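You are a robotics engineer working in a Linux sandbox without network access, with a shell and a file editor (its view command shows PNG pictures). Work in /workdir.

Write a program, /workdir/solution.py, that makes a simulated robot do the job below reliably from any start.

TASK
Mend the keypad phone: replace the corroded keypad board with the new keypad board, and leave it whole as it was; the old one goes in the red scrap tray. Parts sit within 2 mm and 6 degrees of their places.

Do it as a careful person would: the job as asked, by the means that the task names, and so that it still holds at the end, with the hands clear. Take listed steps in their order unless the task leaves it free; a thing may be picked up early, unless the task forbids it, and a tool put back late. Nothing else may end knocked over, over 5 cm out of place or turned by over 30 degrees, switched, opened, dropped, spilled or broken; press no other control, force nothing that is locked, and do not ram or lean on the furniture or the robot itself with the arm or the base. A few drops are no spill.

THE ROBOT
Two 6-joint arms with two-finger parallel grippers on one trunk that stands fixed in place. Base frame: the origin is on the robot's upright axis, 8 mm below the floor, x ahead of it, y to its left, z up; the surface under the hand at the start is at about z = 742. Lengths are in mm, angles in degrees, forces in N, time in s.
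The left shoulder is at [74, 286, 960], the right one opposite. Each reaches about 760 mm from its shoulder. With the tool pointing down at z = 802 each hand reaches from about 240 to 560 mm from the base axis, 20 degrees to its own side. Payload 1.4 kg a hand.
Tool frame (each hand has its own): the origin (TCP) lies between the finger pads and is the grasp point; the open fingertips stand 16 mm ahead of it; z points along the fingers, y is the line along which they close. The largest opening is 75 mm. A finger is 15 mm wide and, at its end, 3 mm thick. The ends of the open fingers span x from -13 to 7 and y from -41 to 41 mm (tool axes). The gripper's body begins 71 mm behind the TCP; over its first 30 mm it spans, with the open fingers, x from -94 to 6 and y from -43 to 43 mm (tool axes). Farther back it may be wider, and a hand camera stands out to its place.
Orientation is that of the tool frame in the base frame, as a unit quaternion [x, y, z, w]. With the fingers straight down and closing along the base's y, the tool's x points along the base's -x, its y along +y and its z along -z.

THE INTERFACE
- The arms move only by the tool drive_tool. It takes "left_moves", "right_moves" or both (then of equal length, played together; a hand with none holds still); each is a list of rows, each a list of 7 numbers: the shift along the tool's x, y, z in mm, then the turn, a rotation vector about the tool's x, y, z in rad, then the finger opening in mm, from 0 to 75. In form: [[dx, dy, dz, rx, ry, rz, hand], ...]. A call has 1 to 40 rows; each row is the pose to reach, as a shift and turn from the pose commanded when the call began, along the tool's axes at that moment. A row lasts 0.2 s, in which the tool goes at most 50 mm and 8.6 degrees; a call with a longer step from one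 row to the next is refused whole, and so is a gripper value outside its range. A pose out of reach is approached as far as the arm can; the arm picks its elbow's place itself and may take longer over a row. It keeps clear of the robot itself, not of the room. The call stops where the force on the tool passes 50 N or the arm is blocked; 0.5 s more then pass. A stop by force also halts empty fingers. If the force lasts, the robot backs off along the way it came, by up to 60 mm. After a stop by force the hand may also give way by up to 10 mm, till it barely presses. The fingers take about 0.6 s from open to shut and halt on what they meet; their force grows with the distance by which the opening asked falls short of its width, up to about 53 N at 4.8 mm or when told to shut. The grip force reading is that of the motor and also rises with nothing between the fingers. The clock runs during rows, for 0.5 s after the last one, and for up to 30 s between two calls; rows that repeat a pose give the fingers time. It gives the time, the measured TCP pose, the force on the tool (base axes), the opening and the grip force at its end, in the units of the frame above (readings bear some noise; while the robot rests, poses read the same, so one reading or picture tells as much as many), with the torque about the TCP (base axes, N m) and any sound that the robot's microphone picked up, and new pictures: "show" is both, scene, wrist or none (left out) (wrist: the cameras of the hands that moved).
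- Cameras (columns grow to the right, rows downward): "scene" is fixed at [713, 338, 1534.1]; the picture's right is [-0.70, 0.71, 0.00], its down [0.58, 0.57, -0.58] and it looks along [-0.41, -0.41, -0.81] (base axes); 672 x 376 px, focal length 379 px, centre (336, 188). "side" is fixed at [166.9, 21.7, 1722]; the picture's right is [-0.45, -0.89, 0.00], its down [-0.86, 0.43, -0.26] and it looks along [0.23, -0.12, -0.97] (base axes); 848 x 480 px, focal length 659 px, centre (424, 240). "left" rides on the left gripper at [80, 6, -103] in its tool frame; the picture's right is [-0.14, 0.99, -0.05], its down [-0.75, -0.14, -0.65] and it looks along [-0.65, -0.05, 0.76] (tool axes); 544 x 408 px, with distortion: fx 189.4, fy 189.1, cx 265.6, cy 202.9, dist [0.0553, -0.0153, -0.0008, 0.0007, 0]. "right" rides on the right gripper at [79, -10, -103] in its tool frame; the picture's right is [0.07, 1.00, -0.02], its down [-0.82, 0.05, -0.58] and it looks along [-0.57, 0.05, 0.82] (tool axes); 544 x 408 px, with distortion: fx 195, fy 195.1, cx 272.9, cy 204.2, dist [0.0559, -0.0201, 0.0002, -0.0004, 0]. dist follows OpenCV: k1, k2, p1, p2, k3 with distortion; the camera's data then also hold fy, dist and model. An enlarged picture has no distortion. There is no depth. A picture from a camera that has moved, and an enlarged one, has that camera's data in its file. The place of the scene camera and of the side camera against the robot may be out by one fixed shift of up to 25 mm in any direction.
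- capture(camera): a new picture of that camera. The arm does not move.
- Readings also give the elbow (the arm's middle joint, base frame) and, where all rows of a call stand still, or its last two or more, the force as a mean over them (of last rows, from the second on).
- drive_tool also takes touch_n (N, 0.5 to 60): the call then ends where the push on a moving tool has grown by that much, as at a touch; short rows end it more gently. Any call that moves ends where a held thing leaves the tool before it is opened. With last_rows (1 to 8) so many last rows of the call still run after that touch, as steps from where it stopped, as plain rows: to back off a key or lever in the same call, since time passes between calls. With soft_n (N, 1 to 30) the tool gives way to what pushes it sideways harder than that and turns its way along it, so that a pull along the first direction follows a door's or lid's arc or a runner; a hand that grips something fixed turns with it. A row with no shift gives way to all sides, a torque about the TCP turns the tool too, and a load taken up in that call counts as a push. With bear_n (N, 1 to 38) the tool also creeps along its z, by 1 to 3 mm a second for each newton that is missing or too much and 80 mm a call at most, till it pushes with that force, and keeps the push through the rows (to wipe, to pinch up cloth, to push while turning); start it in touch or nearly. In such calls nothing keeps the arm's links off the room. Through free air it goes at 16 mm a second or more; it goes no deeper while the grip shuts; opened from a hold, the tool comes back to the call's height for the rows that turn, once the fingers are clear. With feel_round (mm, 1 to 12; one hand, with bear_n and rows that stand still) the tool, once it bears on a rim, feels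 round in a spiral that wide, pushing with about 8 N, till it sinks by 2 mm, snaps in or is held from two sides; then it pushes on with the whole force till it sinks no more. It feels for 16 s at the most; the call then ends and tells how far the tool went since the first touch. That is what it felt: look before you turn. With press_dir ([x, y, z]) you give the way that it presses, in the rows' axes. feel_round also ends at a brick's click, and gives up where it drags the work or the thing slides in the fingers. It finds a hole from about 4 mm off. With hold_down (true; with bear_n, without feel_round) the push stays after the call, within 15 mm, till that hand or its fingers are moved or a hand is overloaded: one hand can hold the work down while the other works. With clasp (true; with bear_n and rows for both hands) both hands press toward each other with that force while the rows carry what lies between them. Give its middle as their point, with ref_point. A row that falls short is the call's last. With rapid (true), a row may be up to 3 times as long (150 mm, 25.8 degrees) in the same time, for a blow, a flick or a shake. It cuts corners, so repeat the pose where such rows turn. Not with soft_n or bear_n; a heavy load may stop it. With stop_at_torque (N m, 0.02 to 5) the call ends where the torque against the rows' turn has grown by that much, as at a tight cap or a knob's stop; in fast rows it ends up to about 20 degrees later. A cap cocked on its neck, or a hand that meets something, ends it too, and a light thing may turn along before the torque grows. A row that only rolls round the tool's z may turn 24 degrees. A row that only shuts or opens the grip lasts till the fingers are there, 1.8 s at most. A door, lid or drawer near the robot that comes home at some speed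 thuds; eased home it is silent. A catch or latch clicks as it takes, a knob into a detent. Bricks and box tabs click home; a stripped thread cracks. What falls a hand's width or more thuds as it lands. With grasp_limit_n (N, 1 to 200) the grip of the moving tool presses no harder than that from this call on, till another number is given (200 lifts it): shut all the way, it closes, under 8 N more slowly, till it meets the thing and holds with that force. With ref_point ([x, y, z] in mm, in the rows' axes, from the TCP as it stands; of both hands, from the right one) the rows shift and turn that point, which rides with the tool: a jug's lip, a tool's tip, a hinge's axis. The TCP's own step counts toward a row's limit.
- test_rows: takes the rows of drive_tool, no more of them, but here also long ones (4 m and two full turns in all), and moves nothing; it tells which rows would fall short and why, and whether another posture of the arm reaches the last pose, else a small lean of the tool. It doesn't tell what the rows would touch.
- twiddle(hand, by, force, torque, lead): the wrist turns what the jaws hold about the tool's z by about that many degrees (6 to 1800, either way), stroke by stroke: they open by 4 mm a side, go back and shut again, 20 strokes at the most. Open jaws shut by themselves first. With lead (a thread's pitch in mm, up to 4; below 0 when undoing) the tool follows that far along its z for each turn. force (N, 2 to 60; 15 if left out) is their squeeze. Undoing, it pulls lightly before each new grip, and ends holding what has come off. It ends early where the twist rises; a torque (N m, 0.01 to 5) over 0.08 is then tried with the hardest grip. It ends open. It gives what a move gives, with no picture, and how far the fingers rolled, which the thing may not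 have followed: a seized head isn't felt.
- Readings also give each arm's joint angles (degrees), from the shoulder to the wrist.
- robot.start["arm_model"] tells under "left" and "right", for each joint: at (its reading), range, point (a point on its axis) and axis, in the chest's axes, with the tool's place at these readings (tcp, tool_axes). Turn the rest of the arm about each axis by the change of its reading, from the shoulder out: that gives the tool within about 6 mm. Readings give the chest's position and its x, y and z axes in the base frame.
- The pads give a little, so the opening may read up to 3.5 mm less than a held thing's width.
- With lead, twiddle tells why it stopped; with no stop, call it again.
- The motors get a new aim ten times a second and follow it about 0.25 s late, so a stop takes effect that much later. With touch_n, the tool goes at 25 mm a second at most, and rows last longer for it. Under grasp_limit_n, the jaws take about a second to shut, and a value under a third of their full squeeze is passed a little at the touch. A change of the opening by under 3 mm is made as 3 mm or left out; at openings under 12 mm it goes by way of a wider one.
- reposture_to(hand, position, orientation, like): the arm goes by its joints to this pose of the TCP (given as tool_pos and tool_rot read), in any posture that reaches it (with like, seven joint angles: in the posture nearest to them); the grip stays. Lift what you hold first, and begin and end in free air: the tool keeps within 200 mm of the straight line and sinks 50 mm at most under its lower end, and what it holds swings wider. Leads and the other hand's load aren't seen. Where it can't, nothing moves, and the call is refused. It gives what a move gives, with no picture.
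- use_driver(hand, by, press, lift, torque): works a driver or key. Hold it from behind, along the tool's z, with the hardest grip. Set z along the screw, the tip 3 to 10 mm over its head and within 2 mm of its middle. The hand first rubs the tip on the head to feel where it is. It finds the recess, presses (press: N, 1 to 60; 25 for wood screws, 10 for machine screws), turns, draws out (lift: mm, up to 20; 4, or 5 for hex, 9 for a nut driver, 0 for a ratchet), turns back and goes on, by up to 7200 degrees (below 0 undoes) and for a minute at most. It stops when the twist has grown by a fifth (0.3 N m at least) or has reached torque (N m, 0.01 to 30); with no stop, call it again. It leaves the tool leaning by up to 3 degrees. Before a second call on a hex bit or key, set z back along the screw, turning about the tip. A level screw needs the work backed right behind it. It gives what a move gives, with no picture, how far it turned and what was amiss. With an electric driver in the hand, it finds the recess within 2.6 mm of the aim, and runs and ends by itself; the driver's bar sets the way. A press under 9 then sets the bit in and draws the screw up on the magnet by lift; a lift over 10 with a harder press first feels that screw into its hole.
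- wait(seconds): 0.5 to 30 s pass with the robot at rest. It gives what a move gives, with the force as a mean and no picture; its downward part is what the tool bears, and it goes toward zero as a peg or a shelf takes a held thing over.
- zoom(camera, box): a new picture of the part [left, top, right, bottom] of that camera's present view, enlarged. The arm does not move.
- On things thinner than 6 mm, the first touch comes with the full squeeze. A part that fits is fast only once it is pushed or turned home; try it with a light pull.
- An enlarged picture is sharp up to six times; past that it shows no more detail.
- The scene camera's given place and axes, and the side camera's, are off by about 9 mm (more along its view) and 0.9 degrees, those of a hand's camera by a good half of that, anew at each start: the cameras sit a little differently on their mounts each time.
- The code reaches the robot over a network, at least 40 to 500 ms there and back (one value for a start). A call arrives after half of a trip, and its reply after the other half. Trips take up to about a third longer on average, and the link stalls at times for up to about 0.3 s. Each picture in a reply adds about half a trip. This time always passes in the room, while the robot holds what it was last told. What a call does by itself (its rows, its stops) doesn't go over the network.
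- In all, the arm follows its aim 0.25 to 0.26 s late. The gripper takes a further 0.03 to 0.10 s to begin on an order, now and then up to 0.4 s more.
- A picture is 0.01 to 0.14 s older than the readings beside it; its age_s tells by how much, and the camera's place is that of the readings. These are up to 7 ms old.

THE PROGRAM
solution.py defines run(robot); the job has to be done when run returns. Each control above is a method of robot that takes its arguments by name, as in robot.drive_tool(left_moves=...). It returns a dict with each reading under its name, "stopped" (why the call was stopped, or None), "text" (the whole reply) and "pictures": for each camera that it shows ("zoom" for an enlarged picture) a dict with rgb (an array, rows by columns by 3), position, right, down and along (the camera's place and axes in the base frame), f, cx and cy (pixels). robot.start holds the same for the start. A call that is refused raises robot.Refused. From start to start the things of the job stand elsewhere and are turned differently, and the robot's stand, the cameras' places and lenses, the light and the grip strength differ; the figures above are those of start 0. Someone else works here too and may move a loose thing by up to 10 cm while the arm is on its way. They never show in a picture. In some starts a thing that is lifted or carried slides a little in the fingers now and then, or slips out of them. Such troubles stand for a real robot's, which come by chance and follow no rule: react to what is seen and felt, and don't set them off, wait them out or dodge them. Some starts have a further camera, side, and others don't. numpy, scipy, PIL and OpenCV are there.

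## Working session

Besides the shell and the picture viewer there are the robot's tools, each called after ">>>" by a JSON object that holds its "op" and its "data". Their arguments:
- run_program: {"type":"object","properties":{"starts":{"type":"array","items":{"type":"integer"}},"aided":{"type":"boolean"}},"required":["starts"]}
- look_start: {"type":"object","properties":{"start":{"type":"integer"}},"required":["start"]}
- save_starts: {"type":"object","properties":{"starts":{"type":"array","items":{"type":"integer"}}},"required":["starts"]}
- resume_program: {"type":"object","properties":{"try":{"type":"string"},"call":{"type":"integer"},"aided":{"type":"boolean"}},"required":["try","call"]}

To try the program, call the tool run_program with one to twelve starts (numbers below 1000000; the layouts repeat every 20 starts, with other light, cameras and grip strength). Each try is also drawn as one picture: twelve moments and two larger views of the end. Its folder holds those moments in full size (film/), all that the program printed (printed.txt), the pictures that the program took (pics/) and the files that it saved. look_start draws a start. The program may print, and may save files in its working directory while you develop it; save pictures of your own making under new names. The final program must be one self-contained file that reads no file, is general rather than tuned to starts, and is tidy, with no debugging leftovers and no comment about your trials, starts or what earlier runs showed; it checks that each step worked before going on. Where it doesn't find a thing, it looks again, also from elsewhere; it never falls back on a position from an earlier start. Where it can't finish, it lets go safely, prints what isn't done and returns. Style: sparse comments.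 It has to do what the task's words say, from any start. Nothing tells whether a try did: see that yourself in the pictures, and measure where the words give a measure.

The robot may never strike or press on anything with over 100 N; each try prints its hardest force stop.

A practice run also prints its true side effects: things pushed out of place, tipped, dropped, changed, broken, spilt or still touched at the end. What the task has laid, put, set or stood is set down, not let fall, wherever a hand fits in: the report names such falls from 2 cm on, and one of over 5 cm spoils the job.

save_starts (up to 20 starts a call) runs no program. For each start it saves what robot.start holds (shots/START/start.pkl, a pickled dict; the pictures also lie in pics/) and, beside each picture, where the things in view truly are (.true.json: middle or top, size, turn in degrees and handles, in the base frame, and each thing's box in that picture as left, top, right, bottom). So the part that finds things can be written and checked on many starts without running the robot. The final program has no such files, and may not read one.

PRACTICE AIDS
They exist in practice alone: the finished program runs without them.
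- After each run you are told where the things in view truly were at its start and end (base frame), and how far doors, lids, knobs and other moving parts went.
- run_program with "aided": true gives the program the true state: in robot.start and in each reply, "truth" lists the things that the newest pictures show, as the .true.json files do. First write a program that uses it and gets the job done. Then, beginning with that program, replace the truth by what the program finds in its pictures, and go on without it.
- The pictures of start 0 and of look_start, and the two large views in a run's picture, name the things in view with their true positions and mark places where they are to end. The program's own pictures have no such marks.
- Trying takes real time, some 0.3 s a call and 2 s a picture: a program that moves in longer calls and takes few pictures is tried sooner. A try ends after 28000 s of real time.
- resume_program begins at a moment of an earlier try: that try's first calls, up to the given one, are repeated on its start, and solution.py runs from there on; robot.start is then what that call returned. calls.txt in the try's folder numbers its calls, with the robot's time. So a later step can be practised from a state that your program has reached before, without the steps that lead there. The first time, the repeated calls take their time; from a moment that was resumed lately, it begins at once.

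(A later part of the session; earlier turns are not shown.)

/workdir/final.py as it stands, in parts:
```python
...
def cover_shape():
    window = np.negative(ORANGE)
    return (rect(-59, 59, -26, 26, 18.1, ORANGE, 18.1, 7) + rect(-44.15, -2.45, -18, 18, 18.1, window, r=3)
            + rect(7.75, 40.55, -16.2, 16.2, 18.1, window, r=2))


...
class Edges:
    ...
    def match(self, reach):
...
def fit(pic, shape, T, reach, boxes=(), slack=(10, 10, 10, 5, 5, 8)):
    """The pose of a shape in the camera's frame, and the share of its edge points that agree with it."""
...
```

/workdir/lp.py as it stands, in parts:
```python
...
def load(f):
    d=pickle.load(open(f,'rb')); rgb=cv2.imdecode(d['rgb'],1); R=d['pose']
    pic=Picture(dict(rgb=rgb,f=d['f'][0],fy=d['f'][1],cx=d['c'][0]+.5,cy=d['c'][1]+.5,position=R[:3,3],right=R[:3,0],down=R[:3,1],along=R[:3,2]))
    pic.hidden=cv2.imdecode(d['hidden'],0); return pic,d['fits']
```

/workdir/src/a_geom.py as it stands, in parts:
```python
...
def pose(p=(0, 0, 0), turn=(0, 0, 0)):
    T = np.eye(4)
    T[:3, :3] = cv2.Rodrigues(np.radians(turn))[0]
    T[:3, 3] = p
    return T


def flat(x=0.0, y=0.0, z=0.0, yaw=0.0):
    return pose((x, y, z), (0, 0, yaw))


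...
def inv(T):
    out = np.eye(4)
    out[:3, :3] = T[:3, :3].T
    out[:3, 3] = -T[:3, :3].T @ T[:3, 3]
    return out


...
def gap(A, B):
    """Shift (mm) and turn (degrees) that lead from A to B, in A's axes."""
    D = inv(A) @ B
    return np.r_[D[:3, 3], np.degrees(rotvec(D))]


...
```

```bash
cd /workdir && cat lp.py dev.py && head -30 runs/042_start53/calls.txt | cut -c1-200; ls runs/042_start53 | grep -v '^v' ; python3 - <<'E'
import json,glob
for f in glob.glob('shots/13/pics/*scene*.true.json')+glob.glob('shots/33/pics/*scene*.true.json'):
    for t in json.load(open(f)):
        print(t)
E
```

```text
import os; os.system('cat src/*.py > final.py')
from final import *
import pickle, glob
np.set_printoptions(precision=2,suppress=True,linewidth=200)
def load(f):
    d=pickle.load(open(f,'rb')); rgb=cv2.imdecode(d['rgb'],1); R=d['pose']
    pic=Picture(dict(rgb=rgb,f=d['f'][0],fy=d['f'][1],cx=d['c'][0]+.5,cy=d['c'][1]+.5,position=R[:3,3],right=R[:3,0],down=R[:3,1],along=R[:3,2]))
    pic.hidden=cv2.imdecode(d['hidden'],0); return pic,d['fits']


# ---- development hooks (not in the final program)
import pickle, traceback, time
np.set_printoptions(precision=1, suppress=True, linewidth=170)
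_N=[0]; _CLK=[0]; _FITS=[]
def _p(T): return f"({T[0,3]:.1f},{T[1,3]:.1f},{T[2,3]:.1f} y{yaw_of(T):.1f} t{tilt_of(T):.1f})"
def _draw(pic,shape,T,boxes):
    if not hasattr(pic,'im'): _N[0]+=1; pic.n=_N[0]; pic.im=cv2.resize(pic.rgb[...,::-1],None,fx=1.5,fy=1.5,interpolation=cv2.INTER_CUBIC); pic.fits=[]; pic.best=0.5
    e=Edges(pic,shape,T,boxes)
    if len(e.P):
        e.match(3); r=e.misfit(T)
        for uv,a,w in zip(e.uv,r,e.weight):
            cv2.circle(pic.im,tuple(np.rint(((uv+.5)*1.5-.5)*16).astype(int).tolist()),16,(0,255,0) if abs(a)<1.2 and w>0 else (255,0,255),-1,cv2.LINE_AA,4)
    cv2.imwrite(f'v{pic.n:03d}.jpg',pic.im)
_fit=fit
def fit(pic,shape,T,reach,boxes=(),**k):
    R,q=_fit(pic,shape,T,reach,boxes,**k)
    if len(getattr(pic,'fits',()))>8 and q<max(pic.best+.02,.7): return R,q
    _draw(pic,shape,R,boxes)
    pic.fits.append((shape.astype('f'),T,reach,list(boxes),k,R,q))
    pickle.dump(dict(rgb=cv2.imencode('.jpg',pic.rgb,[1,97,cv2.IMWRITE_JPEG_SAMPLING_FACTOR,cv2.IMWRITE_JPEG_SAMPLING_FACTOR_444])[1],f=pic.f,c=pic.c,hidden=cv2.imencode('.png',pic.hidden)[1],fits=pic.fits,pose=pic.pose),open(f'v{pic.n:03d}.pkl','wb'))
    return R,q
def _wrap(cls,name,before=None,after=None):
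    f=getattr(cls,name)
    def g(self,*a,**k):
        if before: before(self,*a,**k)
        r=f(self,*a,**k)
        if after: after(self,r,*a,**k)
        return r
    setattr(cls,name,g)
def _note(self,r,reply):
    _CLK[0]=reply['clock']; self.F=np.array(reply[self.name+'_force']); self.M=np.array(reply[self.name+'_wrist_torque'])
    for k in reply:
        if 'out of reach' in k: print('   !!',round(_CLK[0]),self.name,'SHORT',reply[k])
    if reply.get('heard') or reply.get('stopped'): print('   !!',round(_CLK[0]),self.name,reply.get('heard'),reply.get('stopped'),self.F)
_wrap(Hand,'note',after=_note)
_wrap(Hand,'go',after=lambda s,r,*t,**k: print('    go',s.name[0],_p(t[-1]@DOWN),'err',s.tool[:3,3]-t[-1][:3,3],gap(t[-1],s.tool)[3:],'short %.1f'%r,'F',s.F,''.join(x[:2] for x in k if k[x] is True),'e%d'%np.degrees(s.q[2])))
_wrap(Hand,'fingers',after=lambda s,r,o,**k: print('   fingers',round(o,1),s.width))
_wrap(Hand,'calibrate_eye',after=lambda s,r: print('  eye',s.name,r,s.eye[:3,3]))
_wrap(Bench,'measure',after=lambda s,r,h,pic,t,g,reach,**k: (len(pic.fits)<9 or r[1]>pic.best+.02) and (setattr(pic,'best',max(r[1],pic.best)) or True) and print('   v%03d'%pic.n,h.name[0],t.name,'r',reach,'q %.2f'%r[1],gap(g,r[0]),_p(r[0])))
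def _look(s,r,h,t=None,**k):
    t=t or h.held
    if t and t is not s.tray and apart(t.pose,s.holder.pose)<30: print('     in holder',t.name,gap(s.seat(t),t.pose),np.array(t.off(s.seat(t))))
_wrap(Bench,'look',after=_look)
_wrap(Bench,'touch_plate',after=lambda s,r,h,l: print('  scale',h.name,'%.4f'%h.scale,'lean',l))
_wrap(Bench,'reconcile',after=lambda s,r: print('  holder',_p(s.holder.pose),*[np.degrees(h.offsets) for h in s.hands]))
def _d(a):
    return _p(a) if isinstance(a,np.ndarray) and a.shape==(4,4) else getattr(a,'name',a if isinstance(a,(int,float)) else '')
for _n in 'search spot slide pick put_on_table put_in_tray put_in_phone pull_cover press_cover empty_hands take_off scrap install'.split():
    _wrap(Repair,_n,before=lambda s,*a,_n=_n,**k: print('>',_n,*[_d(x) for x in a],'t',round(_CLK[0])))
_wrap(Hand,'bear',after=lambda s,r,f: print('   bear',s.name,f,s.F))
_wrap(Repair,'stance',after=lambda s,r: print('> stance',r[0].name,_p(r[1]@DOWN),None if r[2] is None else _p(r[2]@DOWN)))
_wrap(Repair,'keys_came_along',after=lambda s,r,h: print('> keys',r,'q %.2f'%s.last_picture.fits[-1][-1],gap(s.seat(s.keypad),h.camera@scaled(s.last_picture.fits[-1][-2],h.scale)),'cover',gap(s.seat(s.cover),s.cover.pose)))
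_run=run
def run(robot):
    try: _run(robot)
    except Exception: print("CRASH",traceback.format_exc().replace("Traceback","Tb"))
    print('END t',round(_CLK[0]),'cpu',round(time.process_time()))
    print('='*2400)
1 3.5 s drive_tool
2 7.4 s drive_tool
3 7.8 s capture
4 12.4 s drive_tool
5 13.8 s wait
6 14.1 s capture
7 14.7 s zoom
8 17.7 s drive_tool
9 19.0 s wait
10 19.4 s zoom
11 19.9 s capture
12 20.5 s zoom
13 26.9 s drive_tool
14 27.2 s zoom
15 32.0 s drive_tool
16 37.2 s drive_tool
17 37.5 s zoom
18 39.2 s wait
19 40.5 s wait
20 45.6 s drive_tool
21 50.0 s drive_tool
22 51.3 s wait
23 51.7 s capture
24 52.2 s zoom
25 52.8 s zoom
26 53.4 s zoom
27 54.0 s zoom
28 54.7 s zoom
29 61.5 s capture
30 65.9 s drive_tool
calls.txt
film
film.png
pics
printed.txt
solution.py
time_s
things
time_s
things
```

```bash
cd /workdir && python3 - <<'E'
import json,glob
for f in glob.glob('shots/13/pics/*scene*.true.json'):
    for t in json.load(open(f))['things']:
        print(str(t)[:200])
E
cat > t1.py <<'E'
from lp import *
for n in (1,2,3,4):
    pic,fits=load(f'runs/042_start53/v00{n}.pkl')
    print(n,'cam',pic.pose[:3,3],pic.f)
    for sh,T,reach,boxes,k,R,q in fits:
        print('  ',len(sh),reach,'q %.2f'%q,T[:3,3],R[:3,3],gap(T,R))
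pic,fits=load('runs/042_start53/v004.pkl')
sh,T,reach,boxes,k,R,q=fits[0]
seat=flat(0,0,6.55)
for r in (14,25,35):
    C,q=fit(pic,np.array(cover_shape()),T@seat,r)
    print('cover',r,q,gap(T@seat,C))
    H=C@inv(seat)
    H2,q=fit(pic,sh,H,4,[(C,boxes[0][1],boxes[0][2])])
    print('holder',q,gap(T,H2))
E
python3 t1.py
```

```text
{'name': 'new keypad board', 'centre': [335.0, -173.0, 748.0], 'size': [41.0, 103.0, 3.0], 'yaw': -79.0, 'tilt': 0, 'foot_top_z': [747.0, 750.0], 'box': [343, 162, 391, 176]}
{'name': 'grey rubber keypad', 'centre': [284.0, 18.0, 766.0], 'size': [37.0, 42.0, 9.0], 'yaw': -100.0, 'tilt': 0, 'foot_top_z': [761.0, 771.0], 'box': [354, 208, 380, 223]}
{'name': 'small phone display', 'centre': [327.0, 11.0, 764.0], 'size': [33.0, 37.0, 6.0], 'yaw': -100.0, 'tilt': 0, 'foot_top_z': [761.0, 767.0], 'box': [335, 203, 355, 215]}
{'name': 'black back shell', 'centre': [306.0, 14.0, 755.0], 'size': [50.0, 113.0, 17.0], 'yaw': -100.0, 'tilt': 0, 'foot_top_z': [746.0, 763.0], 'box': [324, 218, 388, 236]}
{'name': 'orange front cover', 'centre': [306.0, 14.0, 761.0], 'size': [50.0, 113.0, 18.0], 'yaw': -100.0, 'tilt': 0, 'foot_top_z': [752.0, 770.0], 'box': [324, 197, 389, 235]}
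{'name': 'scrap', 'top': [471.0, 310.0, 743.0], 'size': [88.0, 154.0], 'yaw': -92.0}
{'name': 'narrow board rest', 'centre': [332.0, -175.0, 743.0], 'size': [30.0, 110.0, 8.0], 'yaw': -53.0, 'tilt': 0, 'foot_top_z': [739.0, 747.0], 'box': [343, 162, 394, 180]}
{'name': 'leaflet', 'centre': [542.0, -31.0, 881.0], 'size': [451.0, 207.0, 285.0], 'yaw': -100.0, 'tilt': 0, 'foot_top_z': [739.0, 1024.0], 'box': [115, 22, 347, 272]}
{'name': 'red scrap tray', 'centre': [471.0, 310.0, 751.0], 'size': [93.0, 160.0, 24.0], 'yaw': -92.0, 'tilt': 0, 'foot_top_z': [739.0, 763.0], 'box': [133, 274, 257, 353]}
1 cam [ 188.95  -13.77 1059.54] [670. 670.]
   264 14 q 0.38 [-15.08 -89.42 323.59] [-15.14 -95.8  338.43] [ -3.6   -0.61 -15.74   2.07   1.15  -0.6 ]
   264 14 q 0.97 [-15.08 -89.42 323.59] [-15.42 -95.1  339.21] [  4.66   0.58 -15.95  -2.76   1.02  -0.4 ]
   264 4 q 0.97 [-15.42 -95.1  339.21] [-15.44 -95.14 339.33] [ 0.05 -0.   -0.12 -0.06 -0.03 -0.01]
2 cam [ 201.1 -138.4 1027.4] [533.3 533.3]
   108 14 q 0.93 [ -4.35   6.67 130.81] [ -5.39   7.81 137.95] [-5.24 -0.35  5.07  0.47  0.28 -0.22]
3 cam [ 195.47 -138.29 1031.99] [590. 590.]
   264 14 q 0.38 [128.03 -88.24 287.36] [134.7  -95.21 302.56] [ -2.08  -6.93 -16.48   4.86  -0.24   0.59]
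   264 14 q 0.94 [128.03 -88.24 287.36] [135.14 -94.69 304.3 ] [  3.42   7.62 -17.59  -4.24   2.71   1.88]
   264 4 q 0.94 [135.14 -94.69 304.3 ] [135.17 -94.71 304.35] [ 0.01  0.03 -0.05 -0.01 -0.    0.  ]
4 cam [224.14  23.98 921.12] [406.2 406.2]
   412 4 q 0.13 [ -3.82 -34.49 193.64] [ -4.66 -34.63 180.96] [-7.46 -1.83 10.13  0.26  0.31  0.11]
   412 25 q 0.63 [ -3.82 -34.49 193.64] [  6.29 -38.84 229.05] [ 15.89  12.2  -31.2   -0.5    0.03   0.03]
cover 14 0.9493670886075949 [12.22 -1.85 10.26  0.16  0.06  0.04]
holder 0.9873417721518988 [12.26 -1.87 10.24  0.28  0.06  0.03]
cover 25 0.9493670886075949 [12.22 -1.85 10.26  0.16  0.07  0.04]
holder 0.9873417721518988 [12.26 -1.87 10.24  0.28  0.06  0.03]
cover 35 0.9493670886075949 [12.22 -1.84 10.26  0.17  0.07  0.04]
holder 0.9873417721518988 [12.26 -1.87 10.24  0.28  0.06  0.03]
```

View /workdir/runs/042_start53/v004.jpg

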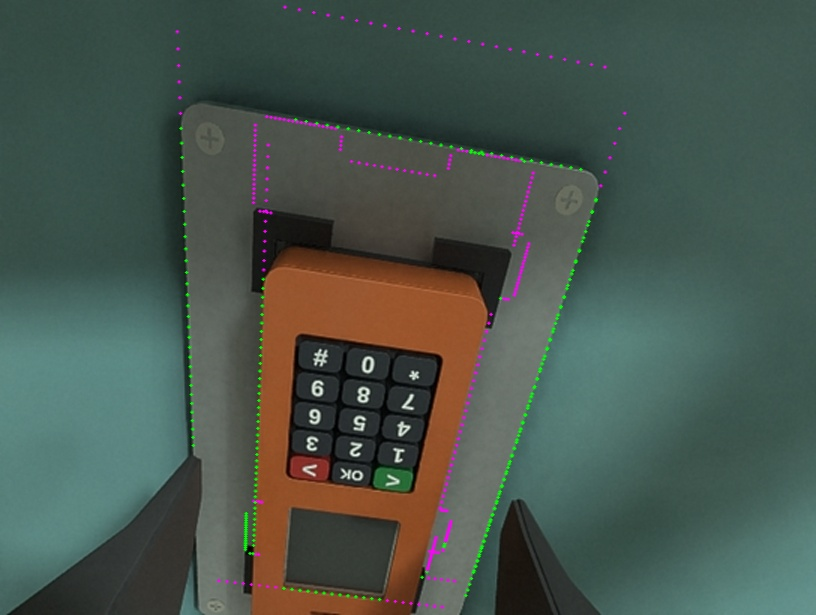

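```bash
cd /workdir && python3 - <<'E'
import glob,re,numpy as np,collections
rows=collections.defaultdict(list)
for f in sorted(glob.glob('runs/0[234][0-9]_start*/printed.txt')):
    n=int(f[5:8])
    if n<29: continue
    if '042_start53' in f: continue
    for l in open(f):
        m=re.match(r'\s+v(\d+) (\w) (.*?) r (\d+) q ([\d.]+) \[(.*?)\]',l)
        if m: rows[m[3]].append((f,m[1],int(m[4]),float(m[5]),np.array(m[6].split(),float)))
h=rows['phone holder']
for r in (4,25,12):
    q=np.array([x[3] for x in h if x[2]==r]); print(r,len(q),np.histogram(q,[0,.35,.5,.62,.7,.8,.9,1.01])[0])
for x in h:
    if x[2]!=4 or x[3]<.75: print(x[0][5:17],x[1],x[2],x[3],x[4])
E
```

```text
4 1953 [  10    5   17   12   47  203 1659]
25 32 [ 3  4 12  4  2  2  5]
12 19 [ 1  4 14  0  0  0  0]
029_start22/ 015 4 0.73 [-1.3 -0.2  2.4  0.8  2.3  0.6]
029_start23/ 017 4 0.5 [-0.  -0.3  0.  -0.  -0.3  0.1]
029_start23/ 017 25 0.0 [-0. -0. -0.  0. -0.  0.]
029_start23/ 017 12 0.5 [-0.  -0.3  0.  -0.  -0.3  0.1]
029_start27/ 019 4 0.56 [ 0.4  0.1 -0.6  0.1  0.2 -0.1]
029_start27/ 019 25 0.56 [ 0.4  0.1 -0.6  0.1  0.2 -0.1]
029_start27/ 019 12 0.56 [ 0.4  0.1 -0.6  0.1  0.2 -0.1]
029_start27/ 020 4 0.49 [-0.6  0.7  0.  -0.1 -0.1  0.3]
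029_start27/ 020 25 0.49 [-0.6  0.7  0.  -0.1 -0.1  0.3]
029_start27/ 020 12 0.49 [-0.6  0.7  0.  -0.1 -0.1  0.3]
029_start27/ 021 4 0.57 [ 0.5 -0.7 -0.  -0.4 -0.1 -0.1]
029_start27/ 021 25 0.57 [ 0.5 -0.7 -0.  -0.4 -0.1 -0.1]
029_start27/ 021 12 0.57 [ 0.5 -0.7 -0.  -0.4 -0.1 -0.1]
029_start28/ 015 4 0.68 [-0.7  0.2 -0.1  0.  -0.1 -0.1]
029_start30/ 016 4 0.5 [ 0.  -0.3  0.4 -0.1 -0.1  0. ]
029_start30/ 016 25 0.5 [-0.  -0.3  0.4 -0.1 -0.1  0. ]
029_start30/ 016 12 0.5 [ 0.  -0.3  0.4 -0.1 -0.1  0. ]
029_start31/ 022 4 0.5 [-0.  -0.7  0.2 -0.1 -0.1 -0.1]
029_start31/ 022 25 0.5 [-0.  -0.7  0.2 -0.1 -0.1 -0.1]
029_start31/ 022 12 0.5 [ 0.  -0.7  0.2 -0.1 -0.1 -0.1]
029_start33/ 015 4 0.72 [-0.5 -0.4  0.1  0.1 -0.  -0.2]
029_start33/ 024 4 0.72 [ 0.1 -1.   0.2 -0.2 -0.2  0.1]
029_start33/ 030 4 0.68 [-0.  -0.4  0.   0.   0.1  0.1]
029_start34/ 004 4 0.03 [ 0.9 -1.7  5.   4.5 -0.5  0.2]
029_start34/ 004 25 0.91 [-16.9  -0.4   3.8  -0.5  -0.6   0.2]
029_start34/ 017 4 0.5 [-0.   0.3  0.2  0.   0.1  0. ]
029_start34/ 017 25 0.5 [0.  0.3 0.2 0.  0.1 0. ]
029_start34/ 017 12 0.5 [-0.   0.3  0.2  0.   0.1  0. ]
029_start35/ 004 4 0.03 [ 0.8  0.   6.   0.7 -0.3 -0. ]
029_start35/ 004 25 0.91 [ 5.4  0.   6.   0.7 -0.3 -0. ]
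034_start38/ 016 4 0.5 [-0.   0.5  0.4  0.  -0.1  0.1]
034_start38/ 016 25 0.0 [ 0. -0. -0. -0.  0. -0.]
034_start38/ 016 12 0.0 [ 0. -0. -0. -0.  0. -0.]
034_start39/ 016 4 0.5 [-0.  -0.4 -0.   0.3 -0.2 -0.2]
034_start39/ 016 25 0.5 [-0.  -0.4 -0.   0.3 -0.2 -0.2]
034_start39/ 016 12 0.5 [-0.  -0.4 -0.   0.3 -0.2 -0.2]
038_start10/ 020 4 0.5 [-0.   0.7 -0.3  0.1 -0.   0.1]
038_start10/ 020 25 0.0 [ 0.  0. -0. -0.  0. -0.]
038_start10/ 020 12 0.5 [ 0.   0.7 -0.3  0.1 -0.   0.1]
038_start14/ 006 4 0.21 [ 3.1 -1.5  6.1  4.6 -0.7  0.4]
038_start14/ 006 25 0.93 [-17.   -0.3   5.1  -0.5  -0.7   0.3]
038_start15/ 017 4 0.5 [-0.  -0.2  0.5 -0.   0.1  0.1]
038_start15/ 017 25 0.5 [ 0.  -0.2  0.5 -0.   0.1  0.1]
038_start15/ 017 12 0.5 [-0.  -0.2  0.5 -0.   0.1  0.1]
038_start17/ 014 4 0.38 [-0.1  0.1 -0.3  0.  -0.1 -0.1]
038_start17/ 014 25 0.38 [-0.1  0.1 -0.3  0.  -0.1 -0.1]
038_start17/ 014 12 0.38 [-0.1  0.1 -0.3  0.  -0.1 -0.1]
038_start17/ 016 4 0.5 [-0.  -0.3  0.3 -0.2 -0.   0. ]
038_start17/ 016 25 0.5 [ 0.  -0.3  0.3 -0.2 -0.   0. ]
038_start17/ 016 12 0.5 [-0.  -0.3  0.3 -0.2 -0.   0. ]
038_start18/ 013 4 0.41 [ 0.2  1.4 -0.2  0.  -0.5 -0. ]
038_start18/ 013 25 0.39 [-0.3  1.4 -0.2  0.  -0.5 -0. ]
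038_start18/ 013 12 0.41 [ 0.2  1.4 -0.2  0.  -0.5 -0. ]
039_start11/ 004 4 0.08 [ 0.8 -1.1 -1.3 -0.6 -0.   0.4]
039_start11/ 004 25 0.66 [13.8 -1.  -1.3 -0.7  0.   0.4]
039_start11/ 020 4 0.5 [-0.  -0.8 -0.3 -0.1  0.  -0.1]
039_start11/ 020 25 0.5 [ 0.  -0.8 -0.3 -0.1  0.  -0.1]
039_start11/ 020 12 0.5 [ 0.  -0.8 -0.3 -0.1  0.  -0.1]
039_start13/ 004 4 0.25 [-7.8 -1.6  9.8  0.9 -0.   0. ]
039_start13/ 004 25 0.64 [11.9 -1.4 10.   0.2 -0.2  0. ]
039_start18/ 013 4 0.72 [ 2.1  0.2  0.2  0.2 -0.3 -0. ]
039_start4/p 015 4 0.7 [-0.8  1.1  5.5  0.  -0.7  1. ]
039_start4/p 016 4 0.7 [-0.3 -0.4 -0.1  0.   0.  -0.2]
039_start7/p 017 4 0.5 [-0.   0.8  0.   0.1 -0.   0. ]
039_start7/p 017 25 0.5 [ 0.   0.8  0.   0.1 -0.   0. ]
039_start7/p 017 12 0.5 [ 0.   0.8  0.   0.1 -0.   0. ]
040_start13/ 004 4 0.23 [-8.  -1.3  9.6  1.4  0.  -0. ]
040_start13/ 004 25 0.66 [11.6 -1.   9.8  0.2 -0.1 -0. ]
040_start13/ 016 4 0.5 [ 0.  -0.7  2.   0.  -1.5 -0.7]
040_start13/ 016 25 0.5 [ 0.  -0.7  2.   0.  -1.5 -0.7]
040_start13/ 016 12 0.5 [ 0.  -0.7  2.   0.  -1.5 -0.7]
040_start16/ 062 4 0.69 [-0.3  0.3 -0.2 -0.1  0.1  0.1]
040_start16/ 096 4 0.7 [ 0.2 -0.6  0.3  0.1  0.  -0.1]
040_start2/p 014 4 0.67 [-0.2  0.3 -0.1  0.2  0.1  0. ]
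040_start2/p 032 4 0.74 [-0.8  0.  -0.4 -0.1  0.4 -0.1]
040_start2/p 035 4 0.71 [-0.4 -0.   0.  -0.1  0.3 -0.1]
040_start4/p 052 4 0.69 [-0.7  0.5  0.3 -0.   0.   0.1]
040_start4/p 053 4 0.68 [ 0.  -0.8 -0.4 -0.2  0.2 -0.1]
040_start4/p 057 4 0.69 [ 0.2  0.8  0.1  0.2 -0.1  0.2]
040_start4/p 063 4 0.74 [-0.1 -0.   0.2 -0.2 -0.2 -0. ]
041_start13/ 004 4 0.23 [-8.2 -2.9 10.3 -0.2 -0.  -0.2]
041_start13/ 004 25 0.65 [11.4 -3.1 10.3  0.3 -0.1 -0.2]
041_start17/ 014 4 0.39 [-1.2 -0.7  0.6 -0.1  0.1 -0.1]
041_start17/ 014 25 0.39 [-1.2 -0.7  0.6 -0.1  0.1 -0.1]
041_start17/ 014 12 0.39 [-1.2 -0.7  0.6 -0.1  0.1 -0.1]
041_start2/p 014 4 0.63 [-0.8  0.4 -0.3  0.3  0.2  0. ]
041_start2/p 045 4 0.73 [-1.1 -1.3 -0.5  0.1  0.1 -0.1]
041_start4/p 015 4 0.69 [-1.4  1.3  6.   0.  -0.6  1.1]
041_start4/p 016 4 0.64 [-0.3  0.2  0.3 -0.  -0.2 -0.1]
041_start4/p 038 4 0.5 [ 1.4  1.  -0.2 -0.4  0.2  1. ]
041_start4/p 038 25 0.78 [4.7 3.1 1.9 0.4 0.8 0.3]
041_start4/p 071 4 0.49 [ 0.4 -1.1 -4.  -0.4 -0.3 -0.4]
041_start4/p 071 25 0.86 [-5.3 -1.1 -4.  -0.5 -0.3 -0.4]
042_start40/ 004 4 0.05 [ 1.8  7.   0.8  0.8 -0.1 -0.1]
042_start40/ 004 25 0.72 [10.3  7.1  1.   0.4 -0.1 -0.1]
042_start40/ 016 4 0.67 [ 0.3 -0.  -0.3  0.2 -0.1 -0. ]
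042_start41/ 015 4 0.55 [ 1.6  1.3 -1.2 -1.5  1.2 -1. ]
042_start41/ 015 25 0.82 [ 2.2  1.9 -0.2 -0.2 -0.3 -0.3]
042_start41/ 016 4 0.67 [-0.2 -0.7  0.5 -0.1  0.1 -0. ]
042_start43/ 016 4 0.5 [ 0.   0.2  0.1 -0.  -0.1 -0. ]
042_start43/ 016 25 0.5 [ 0.   0.2  0.1 -0.  -0.1 -0. ]
042_start43/ 016 12 0.5 [ 0.   0.2  0.1 -0.  -0.1 -0. ]
042_start45/ 004 4 0.71 [-0.7 -1.8  7.   0.4 -0.3 -0.1]
042_start49/ 005 4 0.25 [-3.8  3.1  4.1  0.7 -0.7 -0.4]
042_start49/ 005 25 0.9 [-9.3  3.1  4.   0.8 -0.7 -0.4]
042_start54/ 004 4 0.04 [ 0.6  0.   5.6 -0.2 -0.3  0.3]
042_start54/ 004 25 0.93 [-16.2  -0.    5.5  -0.3  -0.3   0.3]
```

```bash
cd /workdir && cat ed.py; grep -n -B14 -A14 'SHORT' runs/042_start49/printed.txt | cut -c1-230; grep -n -B8 -A30 'Snag' runs/042_start44/printed.txt | cut -c1-170
```

```text
def sub(f,a,b,n=1):
    f=f if '.' in f else {'a':'src/a_geom.py','b':'src/b_shapes.py','c':'src/c_vision.py','d':'src/d_hand.py','e':'src/e_eyes.py','f':'src/f_job.py'}[f]
    s=open(f).read(); assert s.count(a)==n,(f,s.count(a),a); open(f,'w').write(s.replace(a,b))
165-> install new board t 283
166-> pick new board right 30 0 t 283
167-    go l (250.0,400.0,919.2 y0.0 t0.0) err [ 3.3 -1.4  0.1] [ 0.6 -0.4  0.6] short 0.1 F [1.8 0.4 0.8]  e121
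168-    go r (450.0,-399.3,775.7 y-10.1 t30.0) err [-1.6  1.6 -0.3] [0.1 0.2 0.4] short -0.3 F [-1.   0.4 -0.1] se e121
169-   v033 r new board r 4 q 0.98 [ 1.5  1.4  1.6 -0.3 -0.3 -0.1] (456.0,-398.9,734.7 y-10.1 t0.8)
170-    go r (451.7,-398.1,777.3 y-10.1 t30.0) err [-0.1 -0.3  0.3] [-0.2  0.  -0.1] short 0.3 F [ 0.7  0.  -0.6] se e120
171-   v034 r new board r 4 q 0.98 [ 0.3  0.   0.3 -0.  -0.1  0. ] (456.3,-398.9,735.0 y-10.1 t0.8)
172-    go r (452.0,-398.2,757.1 y-10.1 t30.0) err [ 1.2  1.3 -0.6] [-0.2 -0.1 -0. ] short -0.6 F [ 0.7 -0.4 -2. ] se e121
173-   v035 r new board r 4 q 0.97 [-0.5  1.   0.3  0.1  0.1  0.1] (455.9,-397.8,735.3 y-10.0 t0.7)
174-    go r (451.7,-397.0,751.4 y-10.0 t30.0) err [ 0.2 -0.9  1.2] [ 0.  -0.2  0.1] short 1.2 F [-0.2 -0.9 -0.1] seto e122
175-   fingers 0 40.7
176-    go r (452.0,-397.7,781.4 y-10.0 t30.2) err [-0.8  0.2 -0.3] [ 0.   0.1 -0. ] short -0.3 F [ 0.3  0.2 -1.3] se e121
177-   v036 r new board r 4 q 0.97 [ 0.1 -0.5 -0.4  0.1 -0.  -0.1] (455.1,-398.1,763.5 y-10.1 t0.6)
178-> put_in_phone right (346.9,-47.8,746.0 y-14.2 t0.0) t 314
179:   !! 317 right SHORT row 10 (row 10: the arm would meet the robot's body; short by 4.0 mm and 0.0 degrees)
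180-Snag: the right arm fell short.
181-> empty_hands t 318
182-> put_on_table right (375.5,146.1,729.2 y-9.9 t0.0) t 320
183:   !! 321 right SHORT row 2 (row 2: the arm would meet the robot's body; short by 6.0 mm and 0.0 degrees)
184-    go r (317.4,-361.6,746.8 y-9.9 t30.9) err [10.3  0.3  1.9] [-0.1  0.  -0.1] short 2.1 F [0.6 0.1 0.9] to e155
185-   fingers 52.7 52.9
186-    go r (328.2,-361.6,799.2 y-9.8 t31.0) err [ 0.3  0.2 -0.2] [-0.1  0.   0.1] short -0.2 F [0.2 0.  0.2] se e152
187-   v037 r new board r 4 q 0.98 [ 0.7 -1.7 -3.5 -0.1  1.  -0.3] (332.2,-363.8,727.6 y-10.2 t0.7)
188-> install new board t 330
189-> pick new board right 5 0 t 330
190-    go r (332.4,-363.9,769.4 y-10.2 t5.0) err [-1.9  0.6 -0.8] [ 0.1  0.3 -0.3] short -0.8 F [ 0.7 -0.2  0. ] se e126
191-   v038 r new board r 4 q 0.99 [-0.7  0.4 -0.1 -0.3 -0.1  0.3] (331.6,-363.3,727.6 y-9.8 t0.9)
192-    go r (331.8,-363.3,748.8 y-9.8 t5.0) err [-1.5  0.5 -0.3] [0.  0.4 0.2] short -0.3 F [-0.7  0.5 -1.1] se e127
193-   v039 r new board r 4 q 0.98 [-0.2  1.   0.2  0.1  0.   0. ] (331.5,-362.3,727.8 y-9.8 t0.8)
194-    go r (331.7,-362.3,743.1 y-9.8 t5.0) err [ 1.1 -0.8  1.6] [ 0.3 -0.3 -0. ] short 1.6 F [-0.4  0.   2.5] seto e127
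195-   fingers 0 40.7
196-    go r (333.2,-363.7,781.0 y-9.9 t5.3) err [-0.5  0.2 -0.7] [-0.  -0.  -0.2] short -0.7 F [-1.1  0.2  0. ] se e125
197-   v040 r new board r 4 q 0.99 [-0.  -1.2 -0.2 -0.   0.1 -0.4] (330.8,-363.2,763.3 y-10.0 t0.9)
157-    go l (249.1,212.4,762.8 y-65.1 t10.0) err [-0.1 -0.8  0.7] [-0.  -0.  -0.1] short 0.7 F [-0.5  0.   0.1] se e149
158-   v032 l corroded board r 4 q 0.94 [-0.1 -1.4  0.2 -0.   0.1 -0.2] (248.1,211.2,741.3 y-65.3 t1.0)
159-    go l (247.8,211.8,757.0 y-65.3 t10.0) err [ 2.1 -0.9  1.8] [-0.4 -0.4 -0. ] short 2.0 F [-1.8  0.3  4. ] seto e150
160-   fingers 0 41.4
161-    go l (249.9,210.9,787.2 y-65.3 t10.4) err [-0.3  0.9 -0.1] [ 0.1  0.1 -0.2] short -0.1 F [ 0.8 -0.5 -0.1] se e148
162-   v033 l corroded board r 4 q 0.92 [-0.   1.6 -0.1  0.1 -0.1  0.3] (249.2,212.8,769.4 y-64.9 t1.0)
163-> put_in_tray left (390.0,230.7,738.1 y-60.8 t0.0) t 307
164-   !! 311 left None stopped in row 7 (left hand): the held thing left the tool; the commanded pose is now the measured one [ 1.3 -1.1 -0.2]
165:Snag: the left arm stopped in row 7 (left hand): the held thing left the tool; the commanded pose is now the measured one.
166-> empty_hands t 311
167-   fingers 12.6 12.5
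168-    go l (332.2,226.2,804.7 y-61.7 t10.9) err [-2.1  1.1 -0.6] [ 0.2  0.1 -0.1] short -0.8 F [-0.8 -0.1  0. ] se e130
169-> scrap corroded board t 318
170-> search corroded board t 318
171-    go l (332.9,226.9,920.6 y-5.4 t0.0) err [-1.4 -1.4 -0.4] [ 0.4 -0.3  0.6] short -0.5 F [-1.6  1.  -0.9]  e104
172-> spot left corroded board True t 323
173-   v034 l corroded board r 14 q 0.44 [-0.8 -0.8 -4.9 -0.8 -1.2 -0.4] (285.5,224.4,735.7 y116.1 t1.5)
174-   v034 l corroded board r 14 q 0.92 [ 0.8  0.8 -4.8  1.   1.3 -0.4] (285.5,224.4,735.8 y-63.9 t1.7)
175-   v034 l corroded board r 4 q 0.92 [ 0.   0.  -0.1  0.4 -0.   0. ] (285.6,224.4,735.8 y-63.9 t1.9)
176-> search scrap tray t 323
177-    go l (354.2,234.2,920.6 y-5.4 t0.0) err [ 0.6 -1.2 -0.3] [ 0.4 -0.5 -0. ] short -0.2 F [-3.6  0.2 -0.3]  e98
178-> spot left scrap tray False t 326
179-   v035 l scrap tray r 14 q 0.93 [-1.9  0.1 -6.   0.   0.  -0.6] (390.5,227.1,734.6 y-59.0 t0.0)
180-   v035 l scrap tray r 4 q 0.94 [-0.2  0.1  0.   0.   0.  -0.1] (390.4,227.4,734.6 y-59.0 t0.0)
181-> pick corroded board left 10 0 t 326
182-    go l (285.3,225.0,777.9 y-63.9 t10.0) err [2.1 1.9 2.1] [-0.8  0.1 -0.1] short 2.2 F [-0.5  0.3  1.8] se e141
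183-   v036 l corroded board r 4 q 0.94 [ 3.3 -5.7  3.7 -0.8 -0.4 -0.1] (281.8,218.7,739.2 y-64.0 t1.1)
184-    go l (281.5,219.3,781.4 y-64.0 t10.0) err [-2.7 -0.8 -1.6] [ 0.6  0.  -0. ] short -1.7 F [-0.3  1.   0.1] se e142
185-   v037 l corroded board r 4 q 0.94 [ 0.6  0.1  0.5  0.   0.  -0.1] (282.1,218.2,739.7 y-64.1 t1.2)
186-    go l (281.9,218.8,781.9 y-64.1 t10.0) err [-0.9  0.7 -1. ] [ 0.3  0.2 -0.2] short -1.1 F [-1.3 -0.2 -0.6] se e141
187-   v038 l corroded board r 4 q 0.94 [-0.8  0.8 -0.   0.  -0.   0.2] (282.6,219.2,739.7 y-63.9 t1.1)
188-    go l (282.3,219.8,761.4 y-63.9 t10.0) err [ 0.7 -1.  -0.5] [-0.1 -0.2  0. ] short -0.4 F [-0.8  0.2 -0.1] se e143
189-   v039 l corroded board r 4 q 0.93 [ 0.6 -1.8  0.   0.  -0.  -0.2] (281.2,217.9,739.7 y-64.1 t1.1)
190-    go l (280.9,218.5,755.4 y-64.1 t10.0) err [2.2 0.1 1.9] [-0.4 -0.2  0. ] short 2.1 F [-0.1  0.2  2.1] seto e143
191-   fingers 0 41.4
192-    go l (283.0,218.9,787.2 y-64.1 t10.2) err [-0.9 -0.1 -0.3] [ 0.2  0.1 -0.1] short -0.4 F [-0.7 -0.5 -0.4] se e141
193-   v040 l corroded board r 4 q 0.92 [-1.   2.2 -0.  -0.   0.   0.2] (281.8,219.6,769.3 y-63.8 t1.1)
194-> put_in_tray left (390.4,227.4,738.1 y-59.0 t0.0) t 359
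195-    go l (360.8,226.9,793.6 y-59.2 t11.2) err [-0.7  0.6 -0.5] [0.1 0.  0. ] short -0.5 F [-0.7 -0.1  0. ] se e123
```

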